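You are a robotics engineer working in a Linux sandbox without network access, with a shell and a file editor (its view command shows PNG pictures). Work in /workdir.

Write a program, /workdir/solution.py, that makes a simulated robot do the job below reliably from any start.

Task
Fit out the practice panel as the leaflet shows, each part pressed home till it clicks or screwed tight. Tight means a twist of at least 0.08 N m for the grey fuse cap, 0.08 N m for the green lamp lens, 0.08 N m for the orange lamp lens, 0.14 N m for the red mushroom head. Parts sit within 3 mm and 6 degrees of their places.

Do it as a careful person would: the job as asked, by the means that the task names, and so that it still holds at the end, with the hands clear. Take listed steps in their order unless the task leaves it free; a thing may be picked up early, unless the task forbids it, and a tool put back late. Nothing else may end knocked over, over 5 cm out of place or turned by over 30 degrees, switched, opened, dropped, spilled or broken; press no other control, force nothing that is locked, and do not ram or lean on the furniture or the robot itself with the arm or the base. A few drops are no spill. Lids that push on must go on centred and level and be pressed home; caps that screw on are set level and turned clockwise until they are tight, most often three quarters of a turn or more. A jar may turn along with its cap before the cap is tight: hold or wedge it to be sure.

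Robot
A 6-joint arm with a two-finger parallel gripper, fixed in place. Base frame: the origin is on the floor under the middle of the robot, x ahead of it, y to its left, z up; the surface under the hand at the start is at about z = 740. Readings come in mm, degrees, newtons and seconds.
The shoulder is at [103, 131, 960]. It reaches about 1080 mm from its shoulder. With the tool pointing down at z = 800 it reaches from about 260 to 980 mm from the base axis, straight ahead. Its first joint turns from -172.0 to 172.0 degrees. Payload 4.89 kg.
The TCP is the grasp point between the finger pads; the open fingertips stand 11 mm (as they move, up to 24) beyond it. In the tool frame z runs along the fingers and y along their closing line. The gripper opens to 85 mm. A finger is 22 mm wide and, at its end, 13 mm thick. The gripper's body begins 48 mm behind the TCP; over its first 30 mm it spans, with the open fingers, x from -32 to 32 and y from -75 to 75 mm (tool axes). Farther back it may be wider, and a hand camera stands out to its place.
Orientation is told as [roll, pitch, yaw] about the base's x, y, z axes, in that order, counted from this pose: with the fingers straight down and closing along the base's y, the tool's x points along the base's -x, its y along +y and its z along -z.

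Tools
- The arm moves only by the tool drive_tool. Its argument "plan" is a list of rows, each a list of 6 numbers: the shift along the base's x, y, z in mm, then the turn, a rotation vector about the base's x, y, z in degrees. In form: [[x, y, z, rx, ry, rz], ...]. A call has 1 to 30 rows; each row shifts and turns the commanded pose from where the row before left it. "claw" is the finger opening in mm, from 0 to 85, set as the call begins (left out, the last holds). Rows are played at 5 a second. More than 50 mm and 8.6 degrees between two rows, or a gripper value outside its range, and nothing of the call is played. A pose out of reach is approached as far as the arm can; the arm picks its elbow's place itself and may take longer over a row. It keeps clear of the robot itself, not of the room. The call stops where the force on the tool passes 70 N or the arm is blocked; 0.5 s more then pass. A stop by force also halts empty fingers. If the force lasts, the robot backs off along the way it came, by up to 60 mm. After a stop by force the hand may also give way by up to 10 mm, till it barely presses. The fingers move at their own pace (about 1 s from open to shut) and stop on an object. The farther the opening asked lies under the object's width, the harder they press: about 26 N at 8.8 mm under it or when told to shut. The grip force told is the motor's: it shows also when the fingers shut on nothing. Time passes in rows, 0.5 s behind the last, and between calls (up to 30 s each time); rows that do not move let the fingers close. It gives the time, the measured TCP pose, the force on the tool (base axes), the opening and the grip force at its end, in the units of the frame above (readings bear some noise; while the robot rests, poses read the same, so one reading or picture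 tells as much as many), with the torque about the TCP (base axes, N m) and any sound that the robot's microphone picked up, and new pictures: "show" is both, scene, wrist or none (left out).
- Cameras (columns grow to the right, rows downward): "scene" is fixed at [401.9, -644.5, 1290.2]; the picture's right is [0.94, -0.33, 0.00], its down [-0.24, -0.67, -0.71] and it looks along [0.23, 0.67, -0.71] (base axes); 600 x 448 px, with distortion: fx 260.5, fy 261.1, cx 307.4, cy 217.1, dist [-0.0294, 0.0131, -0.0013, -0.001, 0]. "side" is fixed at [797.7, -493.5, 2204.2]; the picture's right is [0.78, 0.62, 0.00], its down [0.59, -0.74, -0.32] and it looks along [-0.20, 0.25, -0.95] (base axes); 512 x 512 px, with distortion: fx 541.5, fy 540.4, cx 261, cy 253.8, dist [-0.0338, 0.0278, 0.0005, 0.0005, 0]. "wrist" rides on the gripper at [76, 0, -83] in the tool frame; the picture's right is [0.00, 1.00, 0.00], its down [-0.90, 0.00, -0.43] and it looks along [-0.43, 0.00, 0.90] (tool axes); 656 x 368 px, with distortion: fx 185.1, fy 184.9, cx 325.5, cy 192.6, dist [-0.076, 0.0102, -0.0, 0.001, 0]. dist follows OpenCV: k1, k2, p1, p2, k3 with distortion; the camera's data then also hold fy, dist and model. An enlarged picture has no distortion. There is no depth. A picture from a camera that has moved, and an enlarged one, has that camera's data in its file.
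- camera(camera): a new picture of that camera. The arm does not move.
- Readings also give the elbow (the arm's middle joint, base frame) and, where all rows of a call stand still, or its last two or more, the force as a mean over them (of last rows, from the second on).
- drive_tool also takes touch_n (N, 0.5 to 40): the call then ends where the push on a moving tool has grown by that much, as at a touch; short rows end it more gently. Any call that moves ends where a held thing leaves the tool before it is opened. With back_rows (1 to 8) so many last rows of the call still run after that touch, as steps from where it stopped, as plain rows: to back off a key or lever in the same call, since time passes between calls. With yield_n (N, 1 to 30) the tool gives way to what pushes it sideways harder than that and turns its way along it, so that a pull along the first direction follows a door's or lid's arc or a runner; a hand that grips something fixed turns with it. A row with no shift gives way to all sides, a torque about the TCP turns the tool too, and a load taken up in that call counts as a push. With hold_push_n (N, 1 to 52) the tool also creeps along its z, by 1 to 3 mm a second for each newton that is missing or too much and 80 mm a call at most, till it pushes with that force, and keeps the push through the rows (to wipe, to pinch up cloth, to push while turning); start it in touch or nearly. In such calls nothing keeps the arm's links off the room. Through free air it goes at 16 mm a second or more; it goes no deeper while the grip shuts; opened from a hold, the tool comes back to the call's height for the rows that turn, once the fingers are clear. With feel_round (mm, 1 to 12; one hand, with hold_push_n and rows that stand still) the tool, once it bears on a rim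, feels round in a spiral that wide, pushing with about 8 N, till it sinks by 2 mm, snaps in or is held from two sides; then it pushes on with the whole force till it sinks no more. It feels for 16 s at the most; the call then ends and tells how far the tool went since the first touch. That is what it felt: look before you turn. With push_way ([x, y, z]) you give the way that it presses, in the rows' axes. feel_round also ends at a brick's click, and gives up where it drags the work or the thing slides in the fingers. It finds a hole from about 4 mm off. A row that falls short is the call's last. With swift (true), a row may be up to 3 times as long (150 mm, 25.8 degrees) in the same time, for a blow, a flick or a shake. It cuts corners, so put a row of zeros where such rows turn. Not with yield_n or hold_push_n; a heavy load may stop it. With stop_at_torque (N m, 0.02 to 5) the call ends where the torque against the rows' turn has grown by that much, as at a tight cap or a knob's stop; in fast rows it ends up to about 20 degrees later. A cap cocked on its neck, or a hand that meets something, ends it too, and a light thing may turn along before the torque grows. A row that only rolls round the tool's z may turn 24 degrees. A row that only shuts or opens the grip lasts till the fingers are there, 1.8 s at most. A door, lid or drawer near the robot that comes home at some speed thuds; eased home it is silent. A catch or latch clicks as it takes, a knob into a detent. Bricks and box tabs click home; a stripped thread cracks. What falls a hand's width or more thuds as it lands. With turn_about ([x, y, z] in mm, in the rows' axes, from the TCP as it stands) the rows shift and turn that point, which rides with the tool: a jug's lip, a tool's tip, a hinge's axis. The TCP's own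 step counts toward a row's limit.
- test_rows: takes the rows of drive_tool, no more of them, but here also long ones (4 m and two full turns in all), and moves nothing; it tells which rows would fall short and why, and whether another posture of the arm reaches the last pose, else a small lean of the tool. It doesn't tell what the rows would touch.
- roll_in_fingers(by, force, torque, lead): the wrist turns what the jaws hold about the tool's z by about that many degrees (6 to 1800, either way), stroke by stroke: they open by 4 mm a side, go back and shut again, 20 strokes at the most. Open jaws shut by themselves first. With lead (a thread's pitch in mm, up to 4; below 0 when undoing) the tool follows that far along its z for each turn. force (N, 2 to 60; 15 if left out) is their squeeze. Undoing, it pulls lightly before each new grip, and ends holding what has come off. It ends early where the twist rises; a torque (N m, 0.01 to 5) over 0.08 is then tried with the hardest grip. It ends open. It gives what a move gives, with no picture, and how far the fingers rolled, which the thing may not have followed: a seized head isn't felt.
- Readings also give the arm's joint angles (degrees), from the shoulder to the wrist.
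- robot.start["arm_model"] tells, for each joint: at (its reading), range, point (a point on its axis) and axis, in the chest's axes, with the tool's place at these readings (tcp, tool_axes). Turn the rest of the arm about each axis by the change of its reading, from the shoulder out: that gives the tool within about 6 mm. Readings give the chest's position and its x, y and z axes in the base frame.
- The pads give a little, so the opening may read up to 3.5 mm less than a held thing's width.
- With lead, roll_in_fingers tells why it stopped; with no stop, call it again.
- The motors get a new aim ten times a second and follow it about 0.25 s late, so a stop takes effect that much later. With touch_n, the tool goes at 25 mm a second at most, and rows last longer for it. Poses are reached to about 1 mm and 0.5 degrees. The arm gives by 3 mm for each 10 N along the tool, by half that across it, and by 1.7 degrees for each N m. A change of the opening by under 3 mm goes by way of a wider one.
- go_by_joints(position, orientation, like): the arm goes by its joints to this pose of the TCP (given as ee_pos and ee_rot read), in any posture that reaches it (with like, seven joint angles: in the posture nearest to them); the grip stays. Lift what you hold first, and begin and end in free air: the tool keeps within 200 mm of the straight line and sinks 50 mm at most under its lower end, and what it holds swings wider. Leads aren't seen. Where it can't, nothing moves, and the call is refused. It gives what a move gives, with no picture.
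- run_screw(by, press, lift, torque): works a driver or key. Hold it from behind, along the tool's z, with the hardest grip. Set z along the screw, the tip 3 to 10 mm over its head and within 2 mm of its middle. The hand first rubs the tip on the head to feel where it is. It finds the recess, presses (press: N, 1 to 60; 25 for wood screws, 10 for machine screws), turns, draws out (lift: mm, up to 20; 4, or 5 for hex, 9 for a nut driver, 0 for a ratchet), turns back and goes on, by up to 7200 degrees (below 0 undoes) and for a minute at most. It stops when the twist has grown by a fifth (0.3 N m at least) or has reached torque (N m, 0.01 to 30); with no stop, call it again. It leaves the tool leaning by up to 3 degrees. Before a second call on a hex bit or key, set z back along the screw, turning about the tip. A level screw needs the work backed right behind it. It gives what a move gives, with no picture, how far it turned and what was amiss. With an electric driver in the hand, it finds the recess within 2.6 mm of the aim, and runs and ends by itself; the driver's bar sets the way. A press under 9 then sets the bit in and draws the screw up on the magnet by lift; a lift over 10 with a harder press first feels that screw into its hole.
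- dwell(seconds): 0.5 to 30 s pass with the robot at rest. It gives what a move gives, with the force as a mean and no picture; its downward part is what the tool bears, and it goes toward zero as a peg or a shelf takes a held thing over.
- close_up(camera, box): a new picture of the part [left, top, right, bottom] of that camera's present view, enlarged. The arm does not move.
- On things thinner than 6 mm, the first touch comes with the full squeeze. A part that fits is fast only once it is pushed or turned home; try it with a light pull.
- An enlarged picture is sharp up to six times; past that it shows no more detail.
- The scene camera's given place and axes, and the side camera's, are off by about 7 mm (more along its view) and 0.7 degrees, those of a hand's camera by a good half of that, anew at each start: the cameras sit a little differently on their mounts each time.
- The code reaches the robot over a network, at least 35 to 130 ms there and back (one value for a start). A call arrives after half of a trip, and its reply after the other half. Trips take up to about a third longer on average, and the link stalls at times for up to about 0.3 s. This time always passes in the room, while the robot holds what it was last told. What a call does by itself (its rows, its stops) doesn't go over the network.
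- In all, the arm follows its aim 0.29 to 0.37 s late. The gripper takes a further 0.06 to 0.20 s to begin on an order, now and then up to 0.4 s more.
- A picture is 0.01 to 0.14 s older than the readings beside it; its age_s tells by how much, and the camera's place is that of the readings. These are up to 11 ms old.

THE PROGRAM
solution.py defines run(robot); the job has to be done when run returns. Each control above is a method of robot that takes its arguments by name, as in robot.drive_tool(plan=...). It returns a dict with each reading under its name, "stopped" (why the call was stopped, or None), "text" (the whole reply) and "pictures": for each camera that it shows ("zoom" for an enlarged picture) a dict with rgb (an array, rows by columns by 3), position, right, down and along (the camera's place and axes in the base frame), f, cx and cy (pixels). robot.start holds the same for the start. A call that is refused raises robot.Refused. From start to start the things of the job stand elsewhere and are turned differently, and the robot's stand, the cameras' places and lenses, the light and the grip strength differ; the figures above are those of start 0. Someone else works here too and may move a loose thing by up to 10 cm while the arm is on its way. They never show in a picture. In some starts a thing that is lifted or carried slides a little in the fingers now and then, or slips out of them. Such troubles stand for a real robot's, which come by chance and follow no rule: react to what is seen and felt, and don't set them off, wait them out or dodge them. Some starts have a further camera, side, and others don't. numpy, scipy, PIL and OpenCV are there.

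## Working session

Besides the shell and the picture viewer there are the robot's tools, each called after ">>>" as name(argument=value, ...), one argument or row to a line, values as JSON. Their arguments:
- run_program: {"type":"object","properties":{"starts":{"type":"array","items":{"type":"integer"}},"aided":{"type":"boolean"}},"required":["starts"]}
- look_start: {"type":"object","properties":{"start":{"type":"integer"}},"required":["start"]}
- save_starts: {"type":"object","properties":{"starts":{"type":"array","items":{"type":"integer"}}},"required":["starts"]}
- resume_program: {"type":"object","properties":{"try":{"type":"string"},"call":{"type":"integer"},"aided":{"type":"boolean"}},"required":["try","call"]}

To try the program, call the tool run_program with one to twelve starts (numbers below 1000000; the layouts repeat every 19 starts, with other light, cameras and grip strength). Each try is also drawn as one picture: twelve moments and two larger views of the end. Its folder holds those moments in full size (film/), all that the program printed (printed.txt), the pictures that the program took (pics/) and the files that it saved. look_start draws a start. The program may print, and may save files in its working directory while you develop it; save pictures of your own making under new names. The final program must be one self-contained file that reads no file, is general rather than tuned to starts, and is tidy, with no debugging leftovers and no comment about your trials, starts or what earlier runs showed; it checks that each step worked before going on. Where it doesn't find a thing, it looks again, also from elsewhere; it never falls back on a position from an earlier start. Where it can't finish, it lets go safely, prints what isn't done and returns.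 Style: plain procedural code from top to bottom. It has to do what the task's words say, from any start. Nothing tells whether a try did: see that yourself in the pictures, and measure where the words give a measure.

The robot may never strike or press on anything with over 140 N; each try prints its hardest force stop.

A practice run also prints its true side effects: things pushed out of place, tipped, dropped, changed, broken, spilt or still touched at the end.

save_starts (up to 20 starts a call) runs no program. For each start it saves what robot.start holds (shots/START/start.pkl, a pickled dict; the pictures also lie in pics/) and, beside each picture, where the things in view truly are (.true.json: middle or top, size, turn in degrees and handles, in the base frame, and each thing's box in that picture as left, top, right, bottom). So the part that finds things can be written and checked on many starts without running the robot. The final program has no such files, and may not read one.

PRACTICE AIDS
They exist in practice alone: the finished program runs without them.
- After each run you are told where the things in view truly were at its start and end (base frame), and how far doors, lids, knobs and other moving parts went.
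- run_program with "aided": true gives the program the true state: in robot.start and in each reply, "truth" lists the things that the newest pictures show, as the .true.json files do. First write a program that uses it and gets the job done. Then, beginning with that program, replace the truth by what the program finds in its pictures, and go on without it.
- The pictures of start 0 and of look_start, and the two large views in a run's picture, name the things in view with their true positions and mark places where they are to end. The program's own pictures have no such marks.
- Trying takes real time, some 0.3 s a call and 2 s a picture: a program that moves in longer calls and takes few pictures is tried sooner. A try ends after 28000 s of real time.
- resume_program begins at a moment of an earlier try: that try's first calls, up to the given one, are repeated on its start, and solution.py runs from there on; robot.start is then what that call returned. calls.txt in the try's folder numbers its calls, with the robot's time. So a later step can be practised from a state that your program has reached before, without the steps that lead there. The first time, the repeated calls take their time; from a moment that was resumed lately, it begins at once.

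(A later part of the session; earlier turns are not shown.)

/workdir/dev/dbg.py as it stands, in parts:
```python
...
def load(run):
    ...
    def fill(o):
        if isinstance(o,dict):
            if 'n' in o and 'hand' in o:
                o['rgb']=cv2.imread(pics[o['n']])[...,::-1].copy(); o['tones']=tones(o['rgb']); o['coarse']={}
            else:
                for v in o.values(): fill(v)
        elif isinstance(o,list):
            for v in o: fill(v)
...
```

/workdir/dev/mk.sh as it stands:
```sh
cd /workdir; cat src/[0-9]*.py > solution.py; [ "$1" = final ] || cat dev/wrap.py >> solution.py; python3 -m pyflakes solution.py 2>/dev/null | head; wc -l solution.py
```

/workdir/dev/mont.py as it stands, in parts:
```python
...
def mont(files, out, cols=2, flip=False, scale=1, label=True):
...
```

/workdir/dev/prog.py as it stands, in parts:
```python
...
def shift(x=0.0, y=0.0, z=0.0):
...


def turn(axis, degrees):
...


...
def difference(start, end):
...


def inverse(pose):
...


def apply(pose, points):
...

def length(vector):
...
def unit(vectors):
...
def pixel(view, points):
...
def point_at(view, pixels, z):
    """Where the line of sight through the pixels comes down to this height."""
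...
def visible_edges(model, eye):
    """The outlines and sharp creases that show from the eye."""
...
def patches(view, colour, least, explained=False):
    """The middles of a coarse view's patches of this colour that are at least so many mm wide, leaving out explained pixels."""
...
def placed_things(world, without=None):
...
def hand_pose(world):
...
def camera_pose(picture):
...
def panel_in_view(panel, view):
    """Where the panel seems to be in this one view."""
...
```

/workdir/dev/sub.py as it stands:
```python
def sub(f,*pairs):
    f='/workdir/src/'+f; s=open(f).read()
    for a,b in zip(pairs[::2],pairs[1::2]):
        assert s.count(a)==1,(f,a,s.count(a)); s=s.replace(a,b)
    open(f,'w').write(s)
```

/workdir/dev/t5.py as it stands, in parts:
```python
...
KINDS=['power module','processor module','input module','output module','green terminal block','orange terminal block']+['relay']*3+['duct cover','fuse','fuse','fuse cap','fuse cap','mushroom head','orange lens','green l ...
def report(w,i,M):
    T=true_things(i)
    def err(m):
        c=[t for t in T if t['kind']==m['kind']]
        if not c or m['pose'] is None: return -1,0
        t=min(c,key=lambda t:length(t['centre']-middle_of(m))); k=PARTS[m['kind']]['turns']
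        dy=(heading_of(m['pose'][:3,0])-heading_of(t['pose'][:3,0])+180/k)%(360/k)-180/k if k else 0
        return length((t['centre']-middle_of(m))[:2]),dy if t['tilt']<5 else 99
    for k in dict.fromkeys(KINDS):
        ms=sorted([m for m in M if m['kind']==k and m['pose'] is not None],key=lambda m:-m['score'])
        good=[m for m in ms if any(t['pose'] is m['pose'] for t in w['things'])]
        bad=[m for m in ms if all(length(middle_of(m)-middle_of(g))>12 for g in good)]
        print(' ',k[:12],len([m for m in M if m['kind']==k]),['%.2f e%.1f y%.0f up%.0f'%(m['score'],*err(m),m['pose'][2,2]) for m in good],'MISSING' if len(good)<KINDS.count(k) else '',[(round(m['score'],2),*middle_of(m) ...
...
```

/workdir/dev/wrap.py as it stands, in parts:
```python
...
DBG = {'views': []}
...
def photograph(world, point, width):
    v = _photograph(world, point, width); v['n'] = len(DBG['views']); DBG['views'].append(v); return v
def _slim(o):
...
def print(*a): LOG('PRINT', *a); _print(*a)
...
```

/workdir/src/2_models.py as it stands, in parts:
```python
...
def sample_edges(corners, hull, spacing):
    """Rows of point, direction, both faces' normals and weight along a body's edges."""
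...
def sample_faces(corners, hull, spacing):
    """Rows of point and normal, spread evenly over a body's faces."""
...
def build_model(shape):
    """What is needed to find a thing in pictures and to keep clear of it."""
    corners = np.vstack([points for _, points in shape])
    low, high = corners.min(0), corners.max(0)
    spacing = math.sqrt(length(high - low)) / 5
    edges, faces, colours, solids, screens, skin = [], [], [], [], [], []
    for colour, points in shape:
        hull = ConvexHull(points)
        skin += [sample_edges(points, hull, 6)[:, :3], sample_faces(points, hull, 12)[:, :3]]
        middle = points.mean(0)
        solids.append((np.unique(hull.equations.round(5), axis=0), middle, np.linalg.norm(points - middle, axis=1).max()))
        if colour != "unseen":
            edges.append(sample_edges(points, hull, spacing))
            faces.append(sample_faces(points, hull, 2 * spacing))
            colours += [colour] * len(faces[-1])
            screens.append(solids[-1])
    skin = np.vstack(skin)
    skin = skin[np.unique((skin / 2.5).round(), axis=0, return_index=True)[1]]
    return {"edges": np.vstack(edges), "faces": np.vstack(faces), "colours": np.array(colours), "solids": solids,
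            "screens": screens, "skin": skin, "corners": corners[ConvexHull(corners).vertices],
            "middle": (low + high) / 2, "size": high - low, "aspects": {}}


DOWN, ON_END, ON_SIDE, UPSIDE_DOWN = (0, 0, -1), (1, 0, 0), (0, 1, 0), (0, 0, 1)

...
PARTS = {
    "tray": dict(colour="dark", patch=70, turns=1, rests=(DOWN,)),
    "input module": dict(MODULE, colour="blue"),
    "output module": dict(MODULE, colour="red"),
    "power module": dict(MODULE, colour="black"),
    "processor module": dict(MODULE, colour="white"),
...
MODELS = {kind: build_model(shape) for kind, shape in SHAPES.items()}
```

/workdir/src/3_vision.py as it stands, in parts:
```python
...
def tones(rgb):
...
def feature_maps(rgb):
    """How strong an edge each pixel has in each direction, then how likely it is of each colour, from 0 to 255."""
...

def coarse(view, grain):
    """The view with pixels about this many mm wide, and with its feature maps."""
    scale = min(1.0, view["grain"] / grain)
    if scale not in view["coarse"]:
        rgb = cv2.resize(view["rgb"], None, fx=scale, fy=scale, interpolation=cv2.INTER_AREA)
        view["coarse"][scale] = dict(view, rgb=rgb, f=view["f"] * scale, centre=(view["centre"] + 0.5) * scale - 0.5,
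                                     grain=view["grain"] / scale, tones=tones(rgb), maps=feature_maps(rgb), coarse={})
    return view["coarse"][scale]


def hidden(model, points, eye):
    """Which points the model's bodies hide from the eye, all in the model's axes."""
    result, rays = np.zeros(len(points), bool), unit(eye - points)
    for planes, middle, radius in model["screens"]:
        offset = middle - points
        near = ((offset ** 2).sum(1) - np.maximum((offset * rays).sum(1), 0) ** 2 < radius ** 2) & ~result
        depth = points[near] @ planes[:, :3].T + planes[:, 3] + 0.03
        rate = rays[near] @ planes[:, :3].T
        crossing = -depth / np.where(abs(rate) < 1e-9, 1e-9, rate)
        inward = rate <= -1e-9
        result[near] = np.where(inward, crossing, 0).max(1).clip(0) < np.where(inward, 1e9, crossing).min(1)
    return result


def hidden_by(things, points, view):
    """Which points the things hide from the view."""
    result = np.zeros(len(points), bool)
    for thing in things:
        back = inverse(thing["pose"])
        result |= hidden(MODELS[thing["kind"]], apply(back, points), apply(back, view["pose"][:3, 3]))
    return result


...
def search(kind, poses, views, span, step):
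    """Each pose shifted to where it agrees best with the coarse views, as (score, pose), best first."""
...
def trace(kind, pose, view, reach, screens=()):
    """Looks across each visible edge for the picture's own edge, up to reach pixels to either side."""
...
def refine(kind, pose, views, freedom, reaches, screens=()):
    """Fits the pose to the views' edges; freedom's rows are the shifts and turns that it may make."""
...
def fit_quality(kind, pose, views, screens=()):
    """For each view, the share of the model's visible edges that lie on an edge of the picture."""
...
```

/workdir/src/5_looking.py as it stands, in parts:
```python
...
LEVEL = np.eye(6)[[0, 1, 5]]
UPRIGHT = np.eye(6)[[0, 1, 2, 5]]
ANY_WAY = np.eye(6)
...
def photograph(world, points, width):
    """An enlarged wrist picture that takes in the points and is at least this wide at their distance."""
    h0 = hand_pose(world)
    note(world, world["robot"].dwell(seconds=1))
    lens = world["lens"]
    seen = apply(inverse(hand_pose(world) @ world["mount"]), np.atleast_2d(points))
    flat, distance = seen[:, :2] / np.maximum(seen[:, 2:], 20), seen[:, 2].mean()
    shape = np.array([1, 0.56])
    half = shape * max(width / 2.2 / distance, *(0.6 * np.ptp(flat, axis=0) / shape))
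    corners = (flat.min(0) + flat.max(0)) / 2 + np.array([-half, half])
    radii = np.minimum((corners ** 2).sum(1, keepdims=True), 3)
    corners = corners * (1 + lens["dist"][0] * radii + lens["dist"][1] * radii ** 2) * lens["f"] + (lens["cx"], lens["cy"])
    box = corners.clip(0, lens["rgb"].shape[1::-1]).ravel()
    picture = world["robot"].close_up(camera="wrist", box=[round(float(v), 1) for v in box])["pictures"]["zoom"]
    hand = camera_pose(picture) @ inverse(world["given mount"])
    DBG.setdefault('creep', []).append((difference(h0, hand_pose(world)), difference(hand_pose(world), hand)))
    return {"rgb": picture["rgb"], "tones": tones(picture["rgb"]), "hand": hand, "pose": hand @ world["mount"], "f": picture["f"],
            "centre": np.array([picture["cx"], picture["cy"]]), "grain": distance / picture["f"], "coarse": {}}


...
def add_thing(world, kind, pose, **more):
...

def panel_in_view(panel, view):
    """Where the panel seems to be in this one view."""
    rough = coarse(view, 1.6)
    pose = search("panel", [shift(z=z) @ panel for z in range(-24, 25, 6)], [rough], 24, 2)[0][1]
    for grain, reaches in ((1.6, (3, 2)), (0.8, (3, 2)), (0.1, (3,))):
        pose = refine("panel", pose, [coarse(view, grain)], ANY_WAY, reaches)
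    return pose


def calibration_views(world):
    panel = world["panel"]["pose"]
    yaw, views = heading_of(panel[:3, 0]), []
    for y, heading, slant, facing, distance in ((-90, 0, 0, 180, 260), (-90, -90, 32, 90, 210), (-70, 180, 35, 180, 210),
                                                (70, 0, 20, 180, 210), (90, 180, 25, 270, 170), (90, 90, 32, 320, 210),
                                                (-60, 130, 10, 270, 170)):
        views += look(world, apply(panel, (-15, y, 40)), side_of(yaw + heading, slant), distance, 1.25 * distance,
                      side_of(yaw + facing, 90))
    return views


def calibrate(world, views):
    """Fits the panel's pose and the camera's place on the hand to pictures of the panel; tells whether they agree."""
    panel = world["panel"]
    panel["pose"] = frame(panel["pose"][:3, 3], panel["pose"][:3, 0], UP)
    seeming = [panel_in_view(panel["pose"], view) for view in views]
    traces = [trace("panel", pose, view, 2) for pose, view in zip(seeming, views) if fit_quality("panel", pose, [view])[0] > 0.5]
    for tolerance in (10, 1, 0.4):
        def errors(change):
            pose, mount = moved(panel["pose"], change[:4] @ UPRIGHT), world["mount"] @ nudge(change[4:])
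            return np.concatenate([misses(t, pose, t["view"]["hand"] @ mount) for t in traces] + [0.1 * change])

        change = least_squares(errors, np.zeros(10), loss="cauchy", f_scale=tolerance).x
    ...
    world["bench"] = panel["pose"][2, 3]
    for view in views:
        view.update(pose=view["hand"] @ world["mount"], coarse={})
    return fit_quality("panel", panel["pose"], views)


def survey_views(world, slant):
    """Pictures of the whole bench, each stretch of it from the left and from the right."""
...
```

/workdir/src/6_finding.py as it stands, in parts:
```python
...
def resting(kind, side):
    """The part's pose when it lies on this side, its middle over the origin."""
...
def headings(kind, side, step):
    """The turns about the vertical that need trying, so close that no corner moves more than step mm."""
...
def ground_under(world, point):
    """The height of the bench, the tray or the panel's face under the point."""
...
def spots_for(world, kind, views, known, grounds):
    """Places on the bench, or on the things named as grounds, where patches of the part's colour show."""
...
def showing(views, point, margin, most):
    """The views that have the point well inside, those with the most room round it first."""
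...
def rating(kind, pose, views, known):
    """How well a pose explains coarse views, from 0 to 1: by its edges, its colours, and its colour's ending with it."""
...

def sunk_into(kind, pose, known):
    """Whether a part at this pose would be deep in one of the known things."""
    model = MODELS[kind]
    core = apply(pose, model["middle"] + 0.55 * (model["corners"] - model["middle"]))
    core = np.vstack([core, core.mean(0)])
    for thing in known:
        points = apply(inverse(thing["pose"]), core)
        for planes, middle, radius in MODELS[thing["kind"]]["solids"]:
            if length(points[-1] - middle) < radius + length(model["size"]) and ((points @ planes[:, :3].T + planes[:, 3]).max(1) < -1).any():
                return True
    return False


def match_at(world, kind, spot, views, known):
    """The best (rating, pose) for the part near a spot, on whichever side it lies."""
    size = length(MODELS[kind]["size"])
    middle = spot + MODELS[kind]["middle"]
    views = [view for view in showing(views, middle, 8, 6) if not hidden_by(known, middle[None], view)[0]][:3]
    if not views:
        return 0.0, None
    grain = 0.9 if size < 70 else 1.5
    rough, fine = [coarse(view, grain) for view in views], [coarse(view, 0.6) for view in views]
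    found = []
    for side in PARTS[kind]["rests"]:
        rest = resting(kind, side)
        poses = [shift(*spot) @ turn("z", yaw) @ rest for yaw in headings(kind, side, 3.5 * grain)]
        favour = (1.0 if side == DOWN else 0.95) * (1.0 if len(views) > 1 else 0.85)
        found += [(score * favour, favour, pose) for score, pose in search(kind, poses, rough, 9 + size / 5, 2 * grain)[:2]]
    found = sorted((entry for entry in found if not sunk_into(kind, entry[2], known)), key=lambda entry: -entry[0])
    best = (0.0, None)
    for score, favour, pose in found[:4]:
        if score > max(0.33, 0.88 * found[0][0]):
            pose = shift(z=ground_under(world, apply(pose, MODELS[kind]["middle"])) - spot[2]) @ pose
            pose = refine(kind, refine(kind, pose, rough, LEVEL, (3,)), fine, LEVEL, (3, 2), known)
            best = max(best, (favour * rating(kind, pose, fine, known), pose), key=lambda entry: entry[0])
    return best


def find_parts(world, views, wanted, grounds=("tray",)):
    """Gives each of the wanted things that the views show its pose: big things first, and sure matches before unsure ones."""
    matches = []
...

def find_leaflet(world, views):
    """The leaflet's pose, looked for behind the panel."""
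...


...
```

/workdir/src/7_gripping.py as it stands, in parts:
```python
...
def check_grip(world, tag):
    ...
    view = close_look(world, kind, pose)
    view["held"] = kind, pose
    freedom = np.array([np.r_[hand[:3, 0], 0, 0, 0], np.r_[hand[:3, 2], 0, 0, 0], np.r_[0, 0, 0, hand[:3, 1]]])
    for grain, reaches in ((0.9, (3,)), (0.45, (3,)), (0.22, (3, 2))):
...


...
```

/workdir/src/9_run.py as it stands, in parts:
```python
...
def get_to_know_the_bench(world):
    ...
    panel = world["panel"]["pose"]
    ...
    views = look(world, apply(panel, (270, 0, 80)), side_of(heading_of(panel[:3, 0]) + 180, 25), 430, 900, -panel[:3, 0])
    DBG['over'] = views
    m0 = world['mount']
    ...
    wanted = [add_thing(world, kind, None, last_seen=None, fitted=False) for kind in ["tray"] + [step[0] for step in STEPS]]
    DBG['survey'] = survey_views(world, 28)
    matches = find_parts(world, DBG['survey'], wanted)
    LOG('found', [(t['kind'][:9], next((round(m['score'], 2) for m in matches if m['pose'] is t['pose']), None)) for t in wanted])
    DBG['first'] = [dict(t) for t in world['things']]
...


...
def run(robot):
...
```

```bash
cd /workdir; python3 - <<'E'
import sys; sys.path.insert(0,'dev')
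from sub import sub
s=open('src/3_vision.py').read()
a=s.index('def coarse'); b=s.index('def hidden_by')
s=s[:a]+'''def coarse(view, grain):
    """The view with pixels about this many mm wide, and with its feature maps."""
    scale = view["grain"] / grain if view["grain"] < 0.8 * grain else 1.0
    if scale not in view["coarse"]:
        rgb = cv2.resize(view["rgb"], None, fx=scale, fy=scale, interpolation=cv2.INTER_AREA)
        view["coarse"][scale] = dict(view, rgb=rgb, f=view["f"] * scale, centre=(view["centre"] + 0.5) * scale - 0.5,
                                     grain=view["grain"] / scale, tones=tones(rgb), maps=feature_maps(rgb), coarse={})
    return view["coarse"][scale]


def hidden(model, points, eye):
    """Which points the model's bodies hide from the eye, all in the model's axes."""
    result, rays = np.zeros(len(points), bool), unit(eye - points)
    middles, radii = model["spheres"][:, :3], model["spheres"][:, 3:]
    squares = (middles ** 2).sum(1, keepdims=True) - 2 * middles @ points.T + (points ** 2).sum(1)
    close = squares - (middles @ rays.T - (points * rays).sum(1)).clip(0) ** 2 < radii ** 2
    for i in np.flatnonzero(close.any(1) & model["opaque"]):
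        planes, near = model["planes"][i], close[i] & ~result
        depth = points[near] @ planes[:, :3].T + planes[:, 3] + 0.03
        rate = rays[near] @ planes[:, :3].T
        crossing = -depth / np.where(abs(rate) < 1e-9, 1e-9, rate)
        inward = rate <= -1e-9
        result[near] = np.where(inward, crossing, 0).max(1).clip(0) < np.where(inward, 1e9, crossing).min(1)
    return result


'''+s[b:]
open('src/3_vision.py','w').write(s)
s=open('src/2_models.py').read()
a=s.index('    edges, faces, colours, solids'); b=s.index('DOWN, ON_END')
s=s[:a]+'''    edges, faces, colours, planes, spheres, skin = [], [], [], [], [], []
    for colour, points in shape:
        hull, middle = ConvexHull(points), points.mean(0)
        skin += [sample_edges(points, hull, 6)[:, :3], sample_faces(points, hull, 12)[:, :3]]
        planes.append(np.unique(hull.equations.round(5), axis=0))
        spheres.append(np.r_[middle, np.linalg.norm(points - middle, axis=1).max()])
        if colour != "unseen":
            edges.append(sample_edges(points, hull, spacing))
            faces.append(sample_faces(points, hull, 2 * spacing))
            colours += [colour] * len(faces[-1])
    skin = np.vstack(skin)
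    return {"edges": np.vstack(edges), "faces": np.vstack(faces), "colours": np.array(colours), "planes": planes,
            "spheres": np.array(spheres), "opaque": np.array([colour != "unseen" for colour, _ in shape]),
            "skin": skin[np.unique((skin / 2.5).round(), axis=0, return_index=True)[1]],
            "corners": corners[ConvexHull(corners).vertices], "middle": (low + high) / 2, "size": high - low, "aspects": {}}


'''+s[b:]
open('src/2_models.py','w').write(s)
s=open('src/6_finding.py').read()
a=s.index('def sunk_into'); b=s.index('def find_leaflet')
s=s[:a]+'''def sunk_into(kind, pose, known):
    """Whether a part at this pose would be deep in one of the known things."""
    model = MODELS[kind]
    core = apply(pose, model["middle"] + 0.55 * (model["corners"] - model["middle"]))
    core = np.vstack([core, core.mean(0)])
    for thing in known:
        other, points = MODELS[thing["kind"]], apply(inverse(thing["pose"]), core)
        gaps = np.linalg.norm(other["spheres"][:, :3] - points[-1], axis=1) - other["spheres"][:, 3]
        for i in np.flatnonzero(gaps < length(model["size"]) / 2):
            if ((points @ other["planes"][i][:, :3].T + other["planes"][i][:, 3]).max(1) < -1).any():
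                return True
    return False


def views_of(kind, spot, views, known):
    """Up to three views in which nothing known hides a part at this spot."""
    middle = spot + MODELS[kind]["middle"]
    return [view for view in showing(views, middle, 8, 6) if not hidden_by(known, middle[None], view)[0]][:3]


def lying_near(kind, side, spot, views, grain):
    """The two best (score, pose) for the part lying on this side near the spot."""
    rest = resting(kind, side)
    poses = [shift(*spot) @ turn("z", yaw) @ rest for yaw in headings(kind, side, 3.5 * grain)]
    return search(kind, poses, [coarse(view, grain) for view in views], 9 + length(MODELS[kind]["size"]) / 5, 2 * grain)[:2]


def match_at(world, kind, spot, views, known):
    """The best (rating, pose) for the part near a spot, on whichever side it lies."""
    grain = 0.9 if length(MODELS[kind]["size"]) < 70 else 1.6
    rough, fine = [coarse(view, grain) for view in views], [coarse(view, 0.6) for view in views]
    found = []
    for side in PARTS[kind]["rests"]:
        favour = (1.0 if side == DOWN else 0.95) * (1.0 if len(views) > 1 else 0.85)
        found += [(score * favour, favour, pose) for score, pose in lying_near(kind, side, spot, views, grain)]
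    found = sorted((entry for entry in found if not sunk_into(kind, entry[2], known)), key=lambda entry: -entry[0])
    best = (0.0, None)
    for score, favour, pose in found[:4]:
        if score > max(0.33, 0.88 * found[0][0]):
            pose = shift(z=ground_under(world, apply(pose, MODELS[kind]["middle"])) - spot[2]) @ pose
            pose = refine(kind, refine(kind, pose, rough, LEVEL, (3,)), fine, LEVEL, (3, 2), known)
            best = max(best, (favour * rating(kind, pose, fine, known), pose), key=lambda entry: entry[0])
    return best


def find_parts(world, views, wanted, grounds=("tray",)):
    """Gives each of the wanted things that the views show its pose: big things first, and sure matches before unsure ones."""
    matches = []

    def missing(kind):
        return [thing for thing in wanted if thing["kind"] == kind and thing["pose"] is None]

    def accept(least):
        for score, kind, pose in sorted(matches, key=lambda match: -match[0]):
            if score > least and missing(kind) and not sunk_into(kind, pose, placed_things(world)):
                missing(kind)[0].update(pose=pose, score=score)

    for kind in filter(missing, PARTS):
        known = placed_things(world)
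        spots = spots_for(world, kind, [coarse(view, 0.9) for view in views], known, grounds)
        seen = [(spot, views_of(kind, spot, views, known)) for spot in spots]
        seen = sorted((entry for entry in seen if entry[1]), key=lambda entry: -lying_near(kind, DOWN, *entry, 1.6)[0][0])
        for spot, its_views in seen:
            if missing(kind):
                score, pose = match_at(world, kind, spot, its_views, placed_things(world))
                matches.append((score, kind, pose))
                accept(0.6)
    accept(0.45)
    return matches


'''+s[b:]
open('src/6_finding.py','w').write(s)
sub('5_looking.py','''"tones": tones(picture["rgb"]), ''','',
'''    traces = [trace("panel", pose, view, 2) for pose, view in zip(seeming, views) if fit_quality("panel", pose, [view])[0] > 0.5]''',
'''    sharp = [coarse(view, 0.1) for view in views]
    traces = [trace("panel", pose, view, 2) for pose, view in zip(seeming, sharp) if fit_quality("panel", pose, [view])[0] > 0.5]''',
'''    return fit_quality("panel", panel["pose"], views)''','''    return fit_quality("panel", panel["pose"], [coarse(view, 0.1) for view in views])''')
sub('9_run.py','''next((round(m['score'], 2) for m in matches if m['pose'] is t['pose']), None)''','''t.get('score')''')
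s=open('dev/wrap.py').read()
s=s.replace('''DBG['views'].append(v); return v''','''DBG['views'].append(_slim(v)); return v''')
open('dev/wrap.py','w').write(s)
sub('9_run.py',"""    DBG['survey'] = survey_views(world, 28)
    matches = find_parts(world, DBG['survey'], wanted)
""","""    survey = survey_views(world, 28)
    DBG['survey'] = _slim(survey)
    find_parts(world, survey, wanted)
""","DBG['over'] = views","DBG['over'] = _slim(views)")
sub('7_gripping.py','''    view["held"] = kind, pose
''','''    DBG['views'][-1]["held"] = kind, pose
''')
s=open('dev/t5.py').read()
s=s.replace("def report(w,i,M):\n","def report(w,i,M):\n    M=[dict(score=a,kind=b,pose=c) for a,b,c in M]\n")
open('dev/t5.py','w').write(s)
s=open('dev/dbg.py').read()
s=s.replace("; o['tones']=tones(o['rgb'])","")
open('dev/dbg.py','w').write(s)
E
cat > dev/t8.py <<'E'
import resource
def mem(t): print(t,resource.getrusage(0).ru_maxrss//1024,'MB',round(time.process_time()),'s')
from t5 import *
mem('import')
D=pickle.load(open('runs/012_start3/dbg.pkl','rb')); pics=sorted(glob.glob('runs/012_start3/pics/*zoom.png'))
for v in D['survey']: v['rgb']=cv2.imread(pics[v['n']])[...,::-1].copy(); v['coarse']={}
w=D['world']; w['things']=[t for t in D['first'] if t['kind'] in ('panel','leaflet')]; t=time.time()
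import cProfile,pstats
cProfile.run("M=find_parts(w,D['survey'],[add_thing(w,k,None) for k in ['tray']+KINDS])",'/tmp/p'); mem('found'); report(w,3,M)
pstats.Stats('/tmp/p').sort_stats('cumtime').print_stats('prog',14)
E
python3 dev/t8.py | cut -c1-150 | grep -v "^$"
```

```text
import 96 MB 3 s
found 376 MB 56 s
  power module 1 ['0.64 e0.7 y1 up1']  []
  processor mo 1 ['0.74 e1.0 y1 up1']  []
  input module 1 ['0.71 e1.2 y-1 up1']  []
  output modul 1 ['0.75 e1.1 y0 up1']  []
  green termin 1 ['0.68 e1.1 y0 up1']  []
  orange termi 1 ['0.67 e0.5 y99 up0']  []
  relay 4 ['0.66 e1.6 y0 up1', '0.63 e1.0 y-1 up1', '0.61 e0.8 y-6 up1']  []
  duct cover 1 ['0.84 e-1.0 y0 up1']  []
  fuse 3 ['0.70 e1.0 y0 up1', '0.68 e1.0 y0 up1']  []
  fuse cap 3 ['0.75 e0.8 y0 up1', '0.65 e1.0 y0 up1']  []
  mushroom hea 1 ['0.76 e0.7 y0 up1']  []
  orange lens 1 ['0.66 e0.9 y0 up1']  []
  green lens 1 ['0.79 e1.3 y0 up1']  []
Mon Dec 21 09:35:37 2026    /tmp/p
         4597452 function calls (4595926 primitive calls) in 54.340 seconds
   Ordered by: cumulative time
   List reduced from 340 to 60 due to restriction <'prog'>
   List reduced from 60 to 14 due to restriction <14>
   ncalls  tottime  percall  cumtime  percall filename:lineno(function)
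        1    0.003    0.003   54.340   54.340 /workdir/dev/prog.py:1039(find_parts)
      179    0.070    0.000   37.355    0.209 /workdir/dev/prog.py:1014(lying_near)
      179    0.395    0.002   36.298    0.203 /workdir/dev/prog.py:463(search)
    12291    7.351    0.001   35.073    0.003 /workdir/dev/prog.py:446(agreement)
       21    0.007    0.000   26.507    1.262 /workdir/dev/prog.py:1021(match_at)
      104    0.003    0.000   18.408    0.177 /workdir/dev/prog.py:1055(<lambda>)
    12291    1.507    0.000   12.100    0.001 /workdir/dev/prog.py:429(aspect)
    11217    6.706    0.001   10.283    0.001 /workdir/dev/prog.py:394(hidden)
       68    0.007    0.000    5.410    0.080 /workdir/dev/prog.py:505(refine)
       14    0.102    0.007    5.238    0.374 /workdir/dev/prog.py:954(spots_for)
     2579    0.671    0.000    5.151    0.002 /workdir/dev/prog.py:419(visible_edges)
      795    0.415    0.001    4.168    0.005 /workdir/dev/prog.py:534(covered)
      848    0.010    0.000    3.779    0.004 /workdir/dev/prog.py:384(coarse)
       35    1.920    0.055    3.581    0.102 /workdir/dev/prog.py:368(feature_maps)
```

```bash
cd /workdir; cat > dev/raw.py <<'E'
from t5 import *
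import json
def raw(run):
    """views rebuilt from the picture files alone"""
    i=int(run.split('start')[1]); st=pickle.load(open(f'shots/{i}/start.pkl','rb'))
    w={'reading':st,'things':[],'held':None,'opening':85,'bench':740.,'shoulder':np.add(st["chest position"], st["arm_model"]["point"][0])}
    w['mount']=m0=inverse(hand_pose(w))@camera_pose(st['pictures']['wrist']); V=[]
    for n,f in enumerate(sorted(glob.glob(f'runs/{run}/pics/*zoom.json'))):
        j=json.load(open(f)); P=camera_pose(j)
        V.append(dict(n=n,rgb=cv2.imread(f[:-4]+'png')[...,::-1].copy(),hand=P@inverse(m0),pose=P,f=j['f'],centre=np.array([j['cx'],j['cy']]),grain=(P[2,3]-770)/-P[2,2]/j['f'],coarse={}))
    return w,V
def overlay(v,kind,P):
    im=v['rgb'][...,::-1].copy(); E=visible_edges(MODELS[kind],apply(inverse(P),v['pose'][:3,3]))
    for u in pixel(v,apply(P,E[:,:3])): cv2.circle(im,tuple(np.int32(u.round()).tolist()),1,(255,0,255),-1)
    return im
E
cat > dev/t9.py <<'E'
from raw import *
w,V=raw('013_start6'); P=shift(513,130,740); ims=[]
for v in V[2:8]:
    p=panel_in_view(P,v); print(difference(P,p),fit_quality('panel',p,[coarse(v,.1)])); ims.append(overlay(v,'panel',p))
mont(ims,'/tmp/a.png',2)
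E
python3 dev/t9.py
```

```text
[-2.95  1.91 -1.34 -0.03  0.31  0.12] [0.7821630046235704]
[ 1.76  1.46  0.42  0.25 -0.2   0.11] [0.7209791929368732]
[ -3.59   1.39 -11.26  -1.43   1.39   0.25] [0.4515986043855295]
[-2.85  0.33 -1.86 -0.3   0.13  0.  ] [0.6435450761258976]
[ -0.48 -13.92 -16.49   0.17   0.16   0.03] [0.3384117017412768]
[ -6.05  -2.01 -24.48  -0.15   1.01   0.15] [0.352301727335033]
```

View /tmp/a.png

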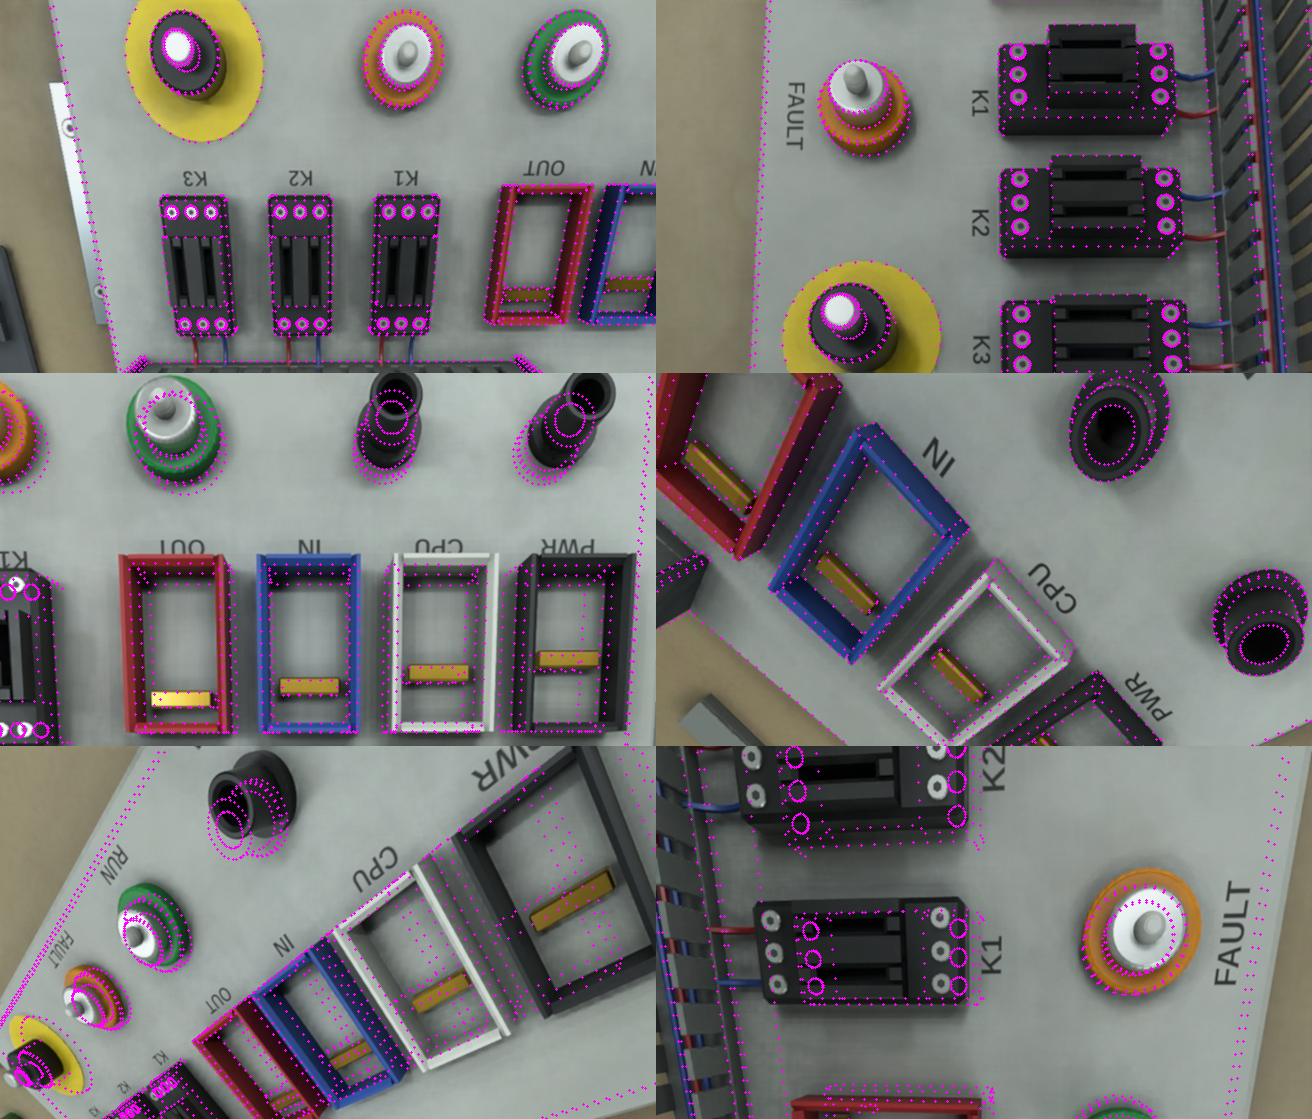

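```bash
cd /workdir; python3 - <<'E'
import sys; sys.path.insert(0,'dev')
from sub import sub
s=open('src/5_looking.py').read()
a=s.index('def panel_in_view'); b=s.index('def calibration_views')
s=s[:a]+'''def panel_in_view(panel, view):
    """Where the panel seems to be in this one view."""
    rough = coarse(view, 1.6)
    guesses = [panel] + [pose for _, pose in search("panel", [shift(z=z) @ panel for z in range(-16, 17, 8)], [rough], 18, 2)]
    pose = max((refine("panel", guess, [rough], ANY_WAY, (4, 2)) for guess in guesses),
               key=lambda guess: fit_quality("panel", guess, [rough]))
    return refine("panel", refine("panel", pose, [coarse(view, 0.8)], ANY_WAY, (3, 2)), [coarse(view, 0.1)], ANY_WAY, (3,))


'''+s[b:]
open('src/5_looking.py','w').write(s)
E
cat > dev/t9.py <<'E'
from raw import *
for r in sys.argv[1:]:
    w,V=raw(r); L=open(f'runs/{r}/log.txt').readline(); n1=int(L.split()[2][1:]); t=time.time()
    rough=coarse(V[0],2); found=[]
    for middle in patches(rough,"yellow",25):
        disc=shift(*point_at(rough,middle,770)); found+=search("panel",[disc@turn("z",yaw)@shift(65,145,-30) for yaw in range(0,360,3)],[rough],16,4)
    sc,P=max(found,key=lambda e:e[0]); P=refine('panel',P,[rough],UPRIGHT,(3,2)); w['panel']=add_thing(w,'panel',P); m0=w['mount']
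    print(r,round(sc,2),difference(np.eye(4),P))
    for k in range(2):
        q=calibrate(w,V[2:n1]); print('   ',np.round(q,2),difference(np.eye(4),w['panel']['pose'])[[0,1,2,5]],difference(np.eye(4),inverse(m0)@w['mount']),round(time.time()-t))
E
python3 dev/t9.py 013_start{6,2,11,1} > /tmp/o1 & python3 dev/t9.py 013_start{4,5,8,9} >/tmp/o2; wait; cat /tmp/o1 /tmp/o2
```

```text
013_start6 0.68 [509.32 132.21 738.46   0.     0.     0.03]
    [0.77 0.71 0.68 0.62 0.7  0.72] [512.23 129.62 739.98   0.01] [-2.92  0.53 -0.94 -0.36  0.04  0.17] 24
    [0.77 0.71 0.68 0.62 0.7  0.72] [512.23 129.62 739.99   0.01] [-2.92  0.52 -0.95 -0.36  0.04  0.17] 42
013_start2 0.67 [606.84 125.43 740.72   0.     0.    -0.15]
    [0.81 0.76 0.71 0.75 0.68 0.7  0.76] [612.27 129.98 740.31   0.03] [ 0.78  2.09  3.87 -0.2   0.31 -0.11] 30
    [0.81 0.76 0.71 0.75 0.68 0.7  0.77] [612.27 129.98 740.31   0.03] [ 0.78  2.09  3.87 -0.2   0.31 -0.11] 54
013_start11 0.65 [707.34  30.47 739.19   0.     0.    -0.4 ]
    [0.79 0.7  0.7  0.73 0.65 0.67 0.75] [713.47  30.76 740.07  -0.04] [ 1.92  2.04  1.8  -0.4   0.25 -0.12] 27
    [0.79 0.7  0.7  0.73 0.65 0.67 0.75] [713.47  30.76 740.07  -0.04] [ 1.92  2.04  1.8  -0.4   0.25 -0.12] 50
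013_start1 0.65 [562.12 -21.52 738.54   0.     0.    -0.24]
    [0.8  0.75 0.74 0.75 0.66 0.71 0.81] [564.34 -20.01 740.13   0.01] [-1.39  2.23  0.41  0.01  0.38 -0.12] 25
    [0.8  0.75 0.74 0.75 0.66 0.71 0.81] [564.34 -20.01 740.13   0.01] [-1.39  2.23  0.41  0.01  0.38 -0.12] 50
013_start4 0.66 [512.63  27.93 738.86   0.     0.     0.19]
    [0.8  0.77 0.73 0.62 0.72 0.76] [513.3   28.36 739.96  -0.06] [ 0.6  -1.25 -1.55 -0.24 -0.1   0.14] 27
    [0.8  0.77 0.73 0.62 0.72 0.76] [513.3   28.36 739.96  -0.06] [ 0.59 -1.25 -1.55 -0.24 -0.1   0.14] 46
013_start5 0.28 [609.55  84.77 733.15   0.     0.     0.18]
    [0.   0.77 0.69 0.67 0.71 0.63 0.66 0.72] [613.63  81.02 740.03  -0.02] [-0.92  0.91 -3.87 -0.44  0.07  0.3 ] 31
    [0.   0.76 0.69 0.67 0.71 0.63 0.66 0.72] [613.63  81.02 740.03  -0.02] [-0.92  0.91 -3.87 -0.44  0.07  0.3 ] 57
013_start8 0.64 [612.2   29.63 747.2    0.     0.     0.05]
    [0.79 0.73 0.65 0.74 0.69 0.73 0.78] [612.33  29.31 740.07  -0.  ] [ 2.49 -1.94  8.93  0.41 -0.35  0.1 ] 26
    [0.79 0.73 0.65 0.74 0.69 0.73 0.78] [612.33  29.31 740.07  -0.  ] [ 2.49 -1.93  8.94  0.41 -0.35  0.1 ] 46
013_start9 0.62 [709.8  -23.29 733.88   0.     0.    -0.27]
    [0.81 0.74 0.71 0.7  0.66 0.72 0.77] [712.34 -19.15 740.04  -0.01] [ 0.03  2.35 -3.04 -0.12  0.47 -0.06] 26
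    [0.81 0.74 0.71 0.7  0.66 0.72 0.77] [712.34 -19.15 740.04  -0.01] [ 0.03  2.35 -3.04 -0.12  0.47 -0.06] 47
```

```bash
cd /workdir; sh dev/mk.sh; (while true; do free -m | awk 'NR==2{print $3}'; sleep 10; done > /tmp/mem.log 2>&1 &) 
```

```text
1537 solution.py
```

>>> run_program(
  starts=[1,2,5,8,9,11],
)

```text
start 1: the program ran to its end; ended at 1348 s after 598 calls; force stops 0; side effects: none; picture: runs/014_start1/film.png
truly, at the start (base frame, mm): white fuse middle [422.0, -155.0, 759.0], turned -21.0 degrees; white fuse middle [706.0, -119.0, 759.0], turned 96.0 degrees; black power module middle [573.0, 282.0, 769.0], turned 149.0 degrees; white processor module middle [747.0, 3.0, 769.0], turned 124.0 degrees; blue input module middle [461.0, 236.0, 772.0], turned 77.0 degrees; red output module middle [704.0, 330.0, 772.0], turned 14.0 degrees; green terminal block middle [709.0, -230.0, 752.0], turned -66.0 degrees; orange terminal block middle [476.0, -497.0, 752.0], turned -148.0 degrees; clear relay middle [908.0, -363.0, 760.0], turned 19.0 degrees; clear relay middle [633.0, -258.0, 760.0], turned 95.0 degrees; clear relay middle [810.0, -225.0, 760.0], turned 106.0 degrees; grey fuse cap middle [773.0, -89.0, 754.0], turned 115.0 degrees; grey fuse cap middle [550.0, -306.0, 754.0], turned 139.0 degrees; green lamp lens middle [421.0, -290.0, 751.0], turned 5.0 degrees; orange lamp lens middle [481.0, -286.0, 751.0], turned -39.0 degrees; red mushroom head middle [500.0, -417.0, 754.0], turned -134.0 degrees
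truly, at the end (base frame, mm): white fuse middle [498.0, 140.0, 789.0], turned 9.0 degrees; black power module middle [578.0, 145.0, 799.0], turned -90.0 degrees; white processor module middle [578.0, 95.0, 799.0], turned -90.0 degrees; blue input module middle [578.0, 45.0, 802.0], turned -91.0 degrees; red output module middle [578.0, -5.0, 802.0], turned -90.0 degrees; green terminal block middle [570.0, 45.0, 838.0], turned -90.0 degrees; orange terminal block middle [570.0, -5.0, 838.0], turned -90.0 degrees; clear relay middle [583.0, -170.0, 806.0], turned -90.0 degrees; clear relay middle [583.0, -70.0, 806.0], turned 91.0 degrees; clear relay middle [583.0, -120.0, 806.0], turned 90.0 degrees; grey fuse cap middle [498.0, 140.0, 799.0], turned -142.0 degrees; grey fuse cap middle [498.0, 75.0, 799.0], turned -96.0 degrees; green lamp lens middle [498.0, -5.0, 790.0], turned 118.0 degrees; orange lamp lens middle [498.0, -75.0, 790.0], turned 60.0 degrees; red mushroom head middle [498.0, -165.0, 804.0], turned -25.0 degrees; grey duct lid middle [646.0, -105.0, 796.0], turned -90.0 degrees
relay: the fingers didn't close on it as they should
Not done: duct cover
real 1546 cpu 95 pics 102

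start 2: the program ran to its end; ended at 1468 s after 641 calls; force stops 0; side effects: none; picture: runs/014_start2/film.png
truly, at the start (base frame, mm): white fuse middle [778.0, -5.0, 759.0], turned 16.0 degrees; white fuse middle [806.0, -339.0, 759.0], turned 123.0 degrees; black power module middle [564.0, 431.0, 769.0], turned -68.0 degrees; white processor module middle [910.0, 408.0, 769.0], turned 166.0 degrees; blue input module middle [546.0, 539.0, 772.0], turned -68.0 degrees; red output module middle [643.0, 421.0, 772.0], turned 155.0 degrees; green terminal block middle [814.0, -387.0, 752.0], turned 62.0 degrees; orange terminal block middle [479.0, -96.0, 752.0], turned 160.0 degrees; clear relay middle [607.0, -183.0, 750.0], turned 68.0 degrees; clear relay middle [489.0, -365.0, 760.0], turned -140.0 degrees; clear relay middle [611.0, -424.0, 760.0], turned -13.0 degrees; grey fuse cap middle [714.0, -360.0, 754.0], turned 30.0 degrees; grey fuse cap middle [548.0, -154.0, 754.0], turned -19.0 degrees; green lamp lens middle [488.0, -159.0, 751.0], turned 72.0 degrees; orange lamp lens middle [484.0, 11.0, 751.0], turned -88.0 degrees; red mushroom head middle [494.0, -236.0, 754.0], turned 122.0 degrees
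truly, at the end (base frame, mm): white fuse middle [548.0, 225.0, 789.0], turned 167.0 degrees; black power module middle [628.0, 295.0, 799.0], turned -90.0 degrees; white processor module middle [628.0, 245.0, 799.0], turned -90.0 degrees; blue input module middle [628.0, 195.0, 802.0], turned -90.0 degrees; red output module middle [628.0, 145.0, 802.0], turned -90.0 degrees; green terminal block middle [620.0, 195.0, 838.0], turned -90.0 degrees; orange terminal block middle [620.0, 145.0, 838.0], turned -90.0 degrees; clear relay middle [633.0, 80.0, 806.0], turned -90.0 degrees; clear relay middle [633.0, 30.0, 806.0], turned -90.0 degrees; clear relay middle [633.0, -20.0, 806.0], turned 90.0 degrees; grey fuse cap middle [548.0, 225.0, 799.0], turned 166.0 degrees; grey fuse cap middle [548.0, 290.0, 799.0], turned 117.0 degrees; green lamp lens middle [548.0, 145.0, 790.0], turned 171.0 degrees; orange lamp lens middle [548.0, 75.0, 790.0], turned -7.0 degrees; red mushroom head middle [548.0, -15.0, 804.0], turned -124.0 degrees; grey duct lid middle [696.0, 45.0, 795.0], turned -90.0 degrees
processor module: it is no longer where it was
relay: the fingers didn't close on it as they should
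All parts are fitted.
real 1639 cpu 117 pics 112

start 5: the program ran to its end; ended at 1374 s after 596 calls; force stops 0; side effects: none; picture: runs/014_start5/film.png
truly, at the start (base frame, mm): white fuse middle [516.0, -173.0, 759.0], turned -95.0 degrees; white fuse middle [810.0, -94.0, 759.0], turned 146.0 degrees; black power module middle [756.0, 478.0, 769.0], turned -141.0 degrees; white processor module middle [749.0, 304.0, 769.0], turned -115.0 degrees; blue input module middle [908.0, 428.0, 772.0], turned -111.0 degrees; red output module middle [570.0, 409.0, 772.0], turned 119.0 degrees; green terminal block middle [889.0, -330.0, 752.0], turned 140.0 degrees; orange terminal block middle [728.0, 8.0, 752.0], turned 97.0 degrees; clear relay middle [807.0, -239.0, 760.0], turned 175.0 degrees; clear relay middle [583.0, -174.0, 760.0], turned -35.0 degrees; clear relay middle [520.0, -268.0, 760.0], turned 13.0 degrees; grey fuse cap middle [791.0, 20.0, 754.0], turned 166.0 degrees; grey fuse cap middle [474.0, -62.0, 754.0], turned -91.0 degrees; green lamp lens middle [505.0, -217.0, 751.0], turned 16.0 degrees; orange lamp lens middle [817.0, -365.0, 751.0], turned 155.0 degrees; red mushroom head middle [584.0, -285.0, 754.0], turned 82.0 degrees
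truly, at the end (base frame, mm): white fuse middle [548.0, 240.0, 789.0], turned -65.0 degrees; white fuse middle [548.0, 175.0, 789.0], turned 164.0 degrees; black power module middle [628.0, 245.0, 799.0], turned -90.0 degrees; white processor module middle [628.0, 195.0, 799.0], turned -90.0 degrees; blue input module middle [628.0, 145.0, 802.0], turned -90.0 degrees; red output module middle [628.0, 95.0, 802.0], turned -90.0 degrees; green terminal block middle [620.0, 145.0, 838.0], turned -90.0 degrees; orange terminal block middle [620.0, 95.0, 838.0], turned 90.0 degrees; clear relay middle [633.0, -70.0, 806.0], turned 90.0 degrees; clear relay middle [633.0, 30.0, 806.0], turned -90.0 degrees; clear relay middle [633.0, -20.0, 806.0], turned -90.0 degrees; grey fuse cap middle [548.0, 175.0, 799.0], turned -86.0 degrees; grey fuse cap middle [548.0, 240.0, 799.0], turned 24.0 degrees; green lamp lens middle [548.0, 95.0, 790.0], turned 119.0 degrees; orange lamp lens middle [548.0, 25.0, 790.0], turned -109.0 degrees; red mushroom head middle [548.0, -65.0, 804.0], turned -170.0 degrees
All parts are fitted.
real 1602 cpu 100 pics 102

start 8: the program ran to its end; ended at 1315 s after 568 calls; force stops 0; side effects: none; picture: runs/014_start8/film.png
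truly, at the start (base frame, mm): white fuse middle [717.0, -438.0, 759.0], turned 28.0 degrees; white fuse middle [505.0, -204.0, 759.0], turned 120.0 degrees; black power module middle [716.0, 426.0, 769.0], turned -168.0 degrees; white processor module middle [607.0, 319.0, 769.0], turned 73.0 degrees; blue input module middle [789.0, 163.0, 772.0], turned 30.0 degrees; red output module middle [528.0, 360.0, 772.0], turned 150.0 degrees; green terminal block middle [519.0, -353.0, 752.0], turned 41.0 degrees; orange terminal block middle [594.0, -340.0, 752.0], turned 49.0 degrees; clear relay middle [814.0, -163.0, 760.0], turned 30.0 degrees; clear relay middle [870.0, -294.0, 760.0], turned 147.0 degrees; clear relay middle [709.0, -322.0, 766.0], turned 146.0 degrees; grey fuse cap middle [809.0, -212.0, 754.0], turned 177.0 degrees; grey fuse cap middle [582.0, -394.0, 754.0], turned -38.0 degrees; green lamp lens middle [550.0, -476.0, 751.0], turned 26.0 degrees; orange lamp lens middle [546.0, -286.0, 751.0], turned 38.0 degrees; red mushroom head middle [482.0, -116.0, 754.0], turned 86.0 degrees
truly, at the end (base frame, mm): white fuse middle [548.0, 125.0, 789.0], turned 73.0 degrees; white fuse middle [548.0, 189.0, 789.0], turned -165.0 degrees; black power module middle [628.0, 195.0, 799.0], turned -90.0 degrees; white processor module middle [628.0, 145.0, 799.0], turned -90.0 degrees; blue input module middle [628.0, 95.0, 802.0], turned -90.0 degrees; red output module middle [628.0, 45.0, 802.0], turned -90.0 degrees; green terminal block middle [620.0, 95.0, 838.0], turned 90.0 degrees; orange terminal block middle [620.0, 45.0, 838.0], turned 90.0 degrees; clear relay middle [633.0, -21.0, 806.0], turned -90.0 degrees; clear relay middle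 [633.0, -120.0, 806.0], turned 90.0 degrees; clear relay middle [633.0, -70.0, 806.0], turned 90.0 degrees; grey fuse cap middle [548.0, 190.0, 799.0], turned -65.0 degrees; grey fuse cap middle [548.0, 125.0, 799.0], turned 95.0 degrees; green lamp lens middle [548.0, 45.0, 790.0], turned 140.0 degrees; orange lamp lens middle [548.0, -25.0, 790.0], turned 150.0 degrees; red mushroom head middle [548.0, -115.0, 804.0], turned 144.0 degrees
relay: it is no longer where it was
Not done: relay
real 1535 cpu 94 pics 99

start 9: the program ran to its end; ended at 1472 s after 599 calls; force stops 0; side effects: none; picture: runs/014_start9/film.png
truly, at the start (base frame, mm): white fuse middle [879.0, -225.0, 759.0], turned -80.0 degrees; white fuse middle [609.0, -233.0, 759.0], turned -110.0 degrees; black power module middle [873.0, 328.0, 769.0], turned -19.0 degrees; white processor module middle [846.0, 236.0, 769.0], turned -149.0 degrees; blue input module middle [691.0, 408.0, 772.0], turned 146.0 degrees; red output module middle [591.0, 247.0, 772.0], turned -167.0 degrees; green terminal block middle [553.0, -159.0, 752.0], turned 101.0 degrees; orange terminal block middle [656.0, -374.0, 752.0], turned 169.0 degrees; clear relay middle [614.0, -282.0, 760.0], turned 169.0 degrees; clear relay middle [917.0, -95.0, 760.0], turned 112.0 degrees; clear relay middle [1063.0, -367.0, 760.0], turned 12.0 degrees; grey fuse cap middle [954.0, -317.0, 754.0], turned 137.0 degrees; grey fuse cap middle [868.0, -480.0, 754.0], turned 113.0 degrees; green lamp lens middle [558.0, -25.0, 751.0], turned 180.0 degrees; orange lamp lens middle [660.0, -528.0, 751.0], turned -88.0 degrees; red mushroom head middle [781.0, -559.0, 754.0], turned -167.0 degrees
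truly, at the end (base frame, mm): white fuse middle [648.0, 75.0, 789.0], turned -52.0 degrees; white fuse middle [648.0, 140.0, 789.0], turned -25.0 degrees; black power module middle [728.0, 145.0, 799.0], turned -90.0 degrees; white processor module middle [728.0, 95.0, 799.0], turned -90.0 degrees; blue input module middle [728.0, 45.0, 802.0], turned -90.0 degrees; red output module middle [728.0, -5.0, 802.0], turned -90.0 degrees; green terminal block middle [720.0, 45.0, 838.0], turned 90.0 degrees; orange terminal block middle [720.0, -5.0, 838.0], turned 90.0 degrees; clear relay middle [733.0, -120.0, 806.0], turned 90.0 degrees; clear relay middle [733.0, -70.0, 806.0], turned 90.0 degrees; clear relay middle [1063.0, -367.0, 760.0], turned 12.0 degrees; grey fuse cap middle [648.0, 140.0, 799.0], turned -129.0 degrees; grey fuse cap middle [648.0, 75.0, 799.0], turned -79.0 degrees; green lamp lens middle [648.0, -5.0, 790.0], turned -114.0 degrees; orange lamp lens middle [648.0, -75.0, 790.0], turned 24.0 degrees; red mushroom head middle [648.0, -165.0, 804.0], turned -64.0 degrees
relay: the hand can't get hold of it
Not done: relay, duct cover
real 1639 cpu 132 pics 100

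start 11: the program ran to its end; ended at 1429 s after 622 calls; force stops 0; side effects: none; picture: runs/014_start11/film.png
truly, at the start (base frame, mm): white fuse middle [614.0, -439.0, 759.0], turned 86.0 degrees; white fuse middle [770.0, -429.0, 759.0], turned 152.0 degrees; black power module middle [626.0, 307.0, 769.0], turned 11.0 degrees; white processor module middle [897.0, 301.0, 769.0], turned 6.0 degrees; blue input module middle [670.0, 520.0, 772.0], turned 180.0 degrees; red output module middle [581.0, 145.0, 772.0], turned -168.0 degrees; green terminal block middle [638.0, -270.0, 752.0], turned -78.0 degrees; orange terminal block middle [897.0, -343.0, 748.0], turned 141.0 degrees; clear relay middle [1008.0, -310.0, 760.0], turned 93.0 degrees; clear relay middle [783.0, -214.0, 760.0], turned 98.0 degrees; clear relay middle [741.0, -327.0, 766.0], turned 67.0 degrees; grey fuse cap middle [579.0, -178.0, 754.0], turned -65.0 degrees; grey fuse cap middle [917.0, -251.0, 754.0], turned 72.0 degrees; green lamp lens middle [837.0, -154.0, 751.0], turned -62.0 degrees; orange lamp lens middle [684.0, -328.0, 751.0], turned 168.0 degrees; red mushroom head middle [864.0, -473.0, 754.0], turned 41.0 degrees
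truly, at the end (base frame, mm): white fuse middle [648.0, 125.0, 789.0], turned 130.0 degrees; white fuse middle [648.0, 190.0, 789.0], turned -164.0 degrees; black power module middle [728.0, 195.0, 799.0], turned -90.0 degrees; white processor module middle [728.0, 145.0, 799.0], turned -90.0 degrees; blue input module middle [728.0, 95.0, 802.0], turned -90.0 degrees; red output module middle [728.0, 45.0, 802.0], turned -90.0 degrees; green terminal block middle [720.0, 95.0, 838.0], turned -90.0 degrees; orange terminal block middle [720.0, 45.0, 838.0], turned 90.0 degrees; clear relay middle [733.0, -120.0, 806.0], turned 90.0 degrees; clear relay middle [733.0, -20.0, 806.0], turned 90.0 degrees; clear relay middle [733.0, -70.0, 806.0], turned 90.0 degrees; grey fuse cap middle [648.0, 190.0, 799.0], turned 29.0 degrees; grey fuse cap middle [648.0, 125.0, 799.0], turned -126.0 degrees; green lamp lens middle [648.0, 45.0, 790.0], turned 8.0 degrees; orange lamp lens middle [648.0, -25.0, 790.0], turned -81.0 degrees; red mushroom head middle [648.0, -115.0, 804.0], turned 108.0 degrees
Not done: duct cover
real 1661 cpu 112 pics 107
```

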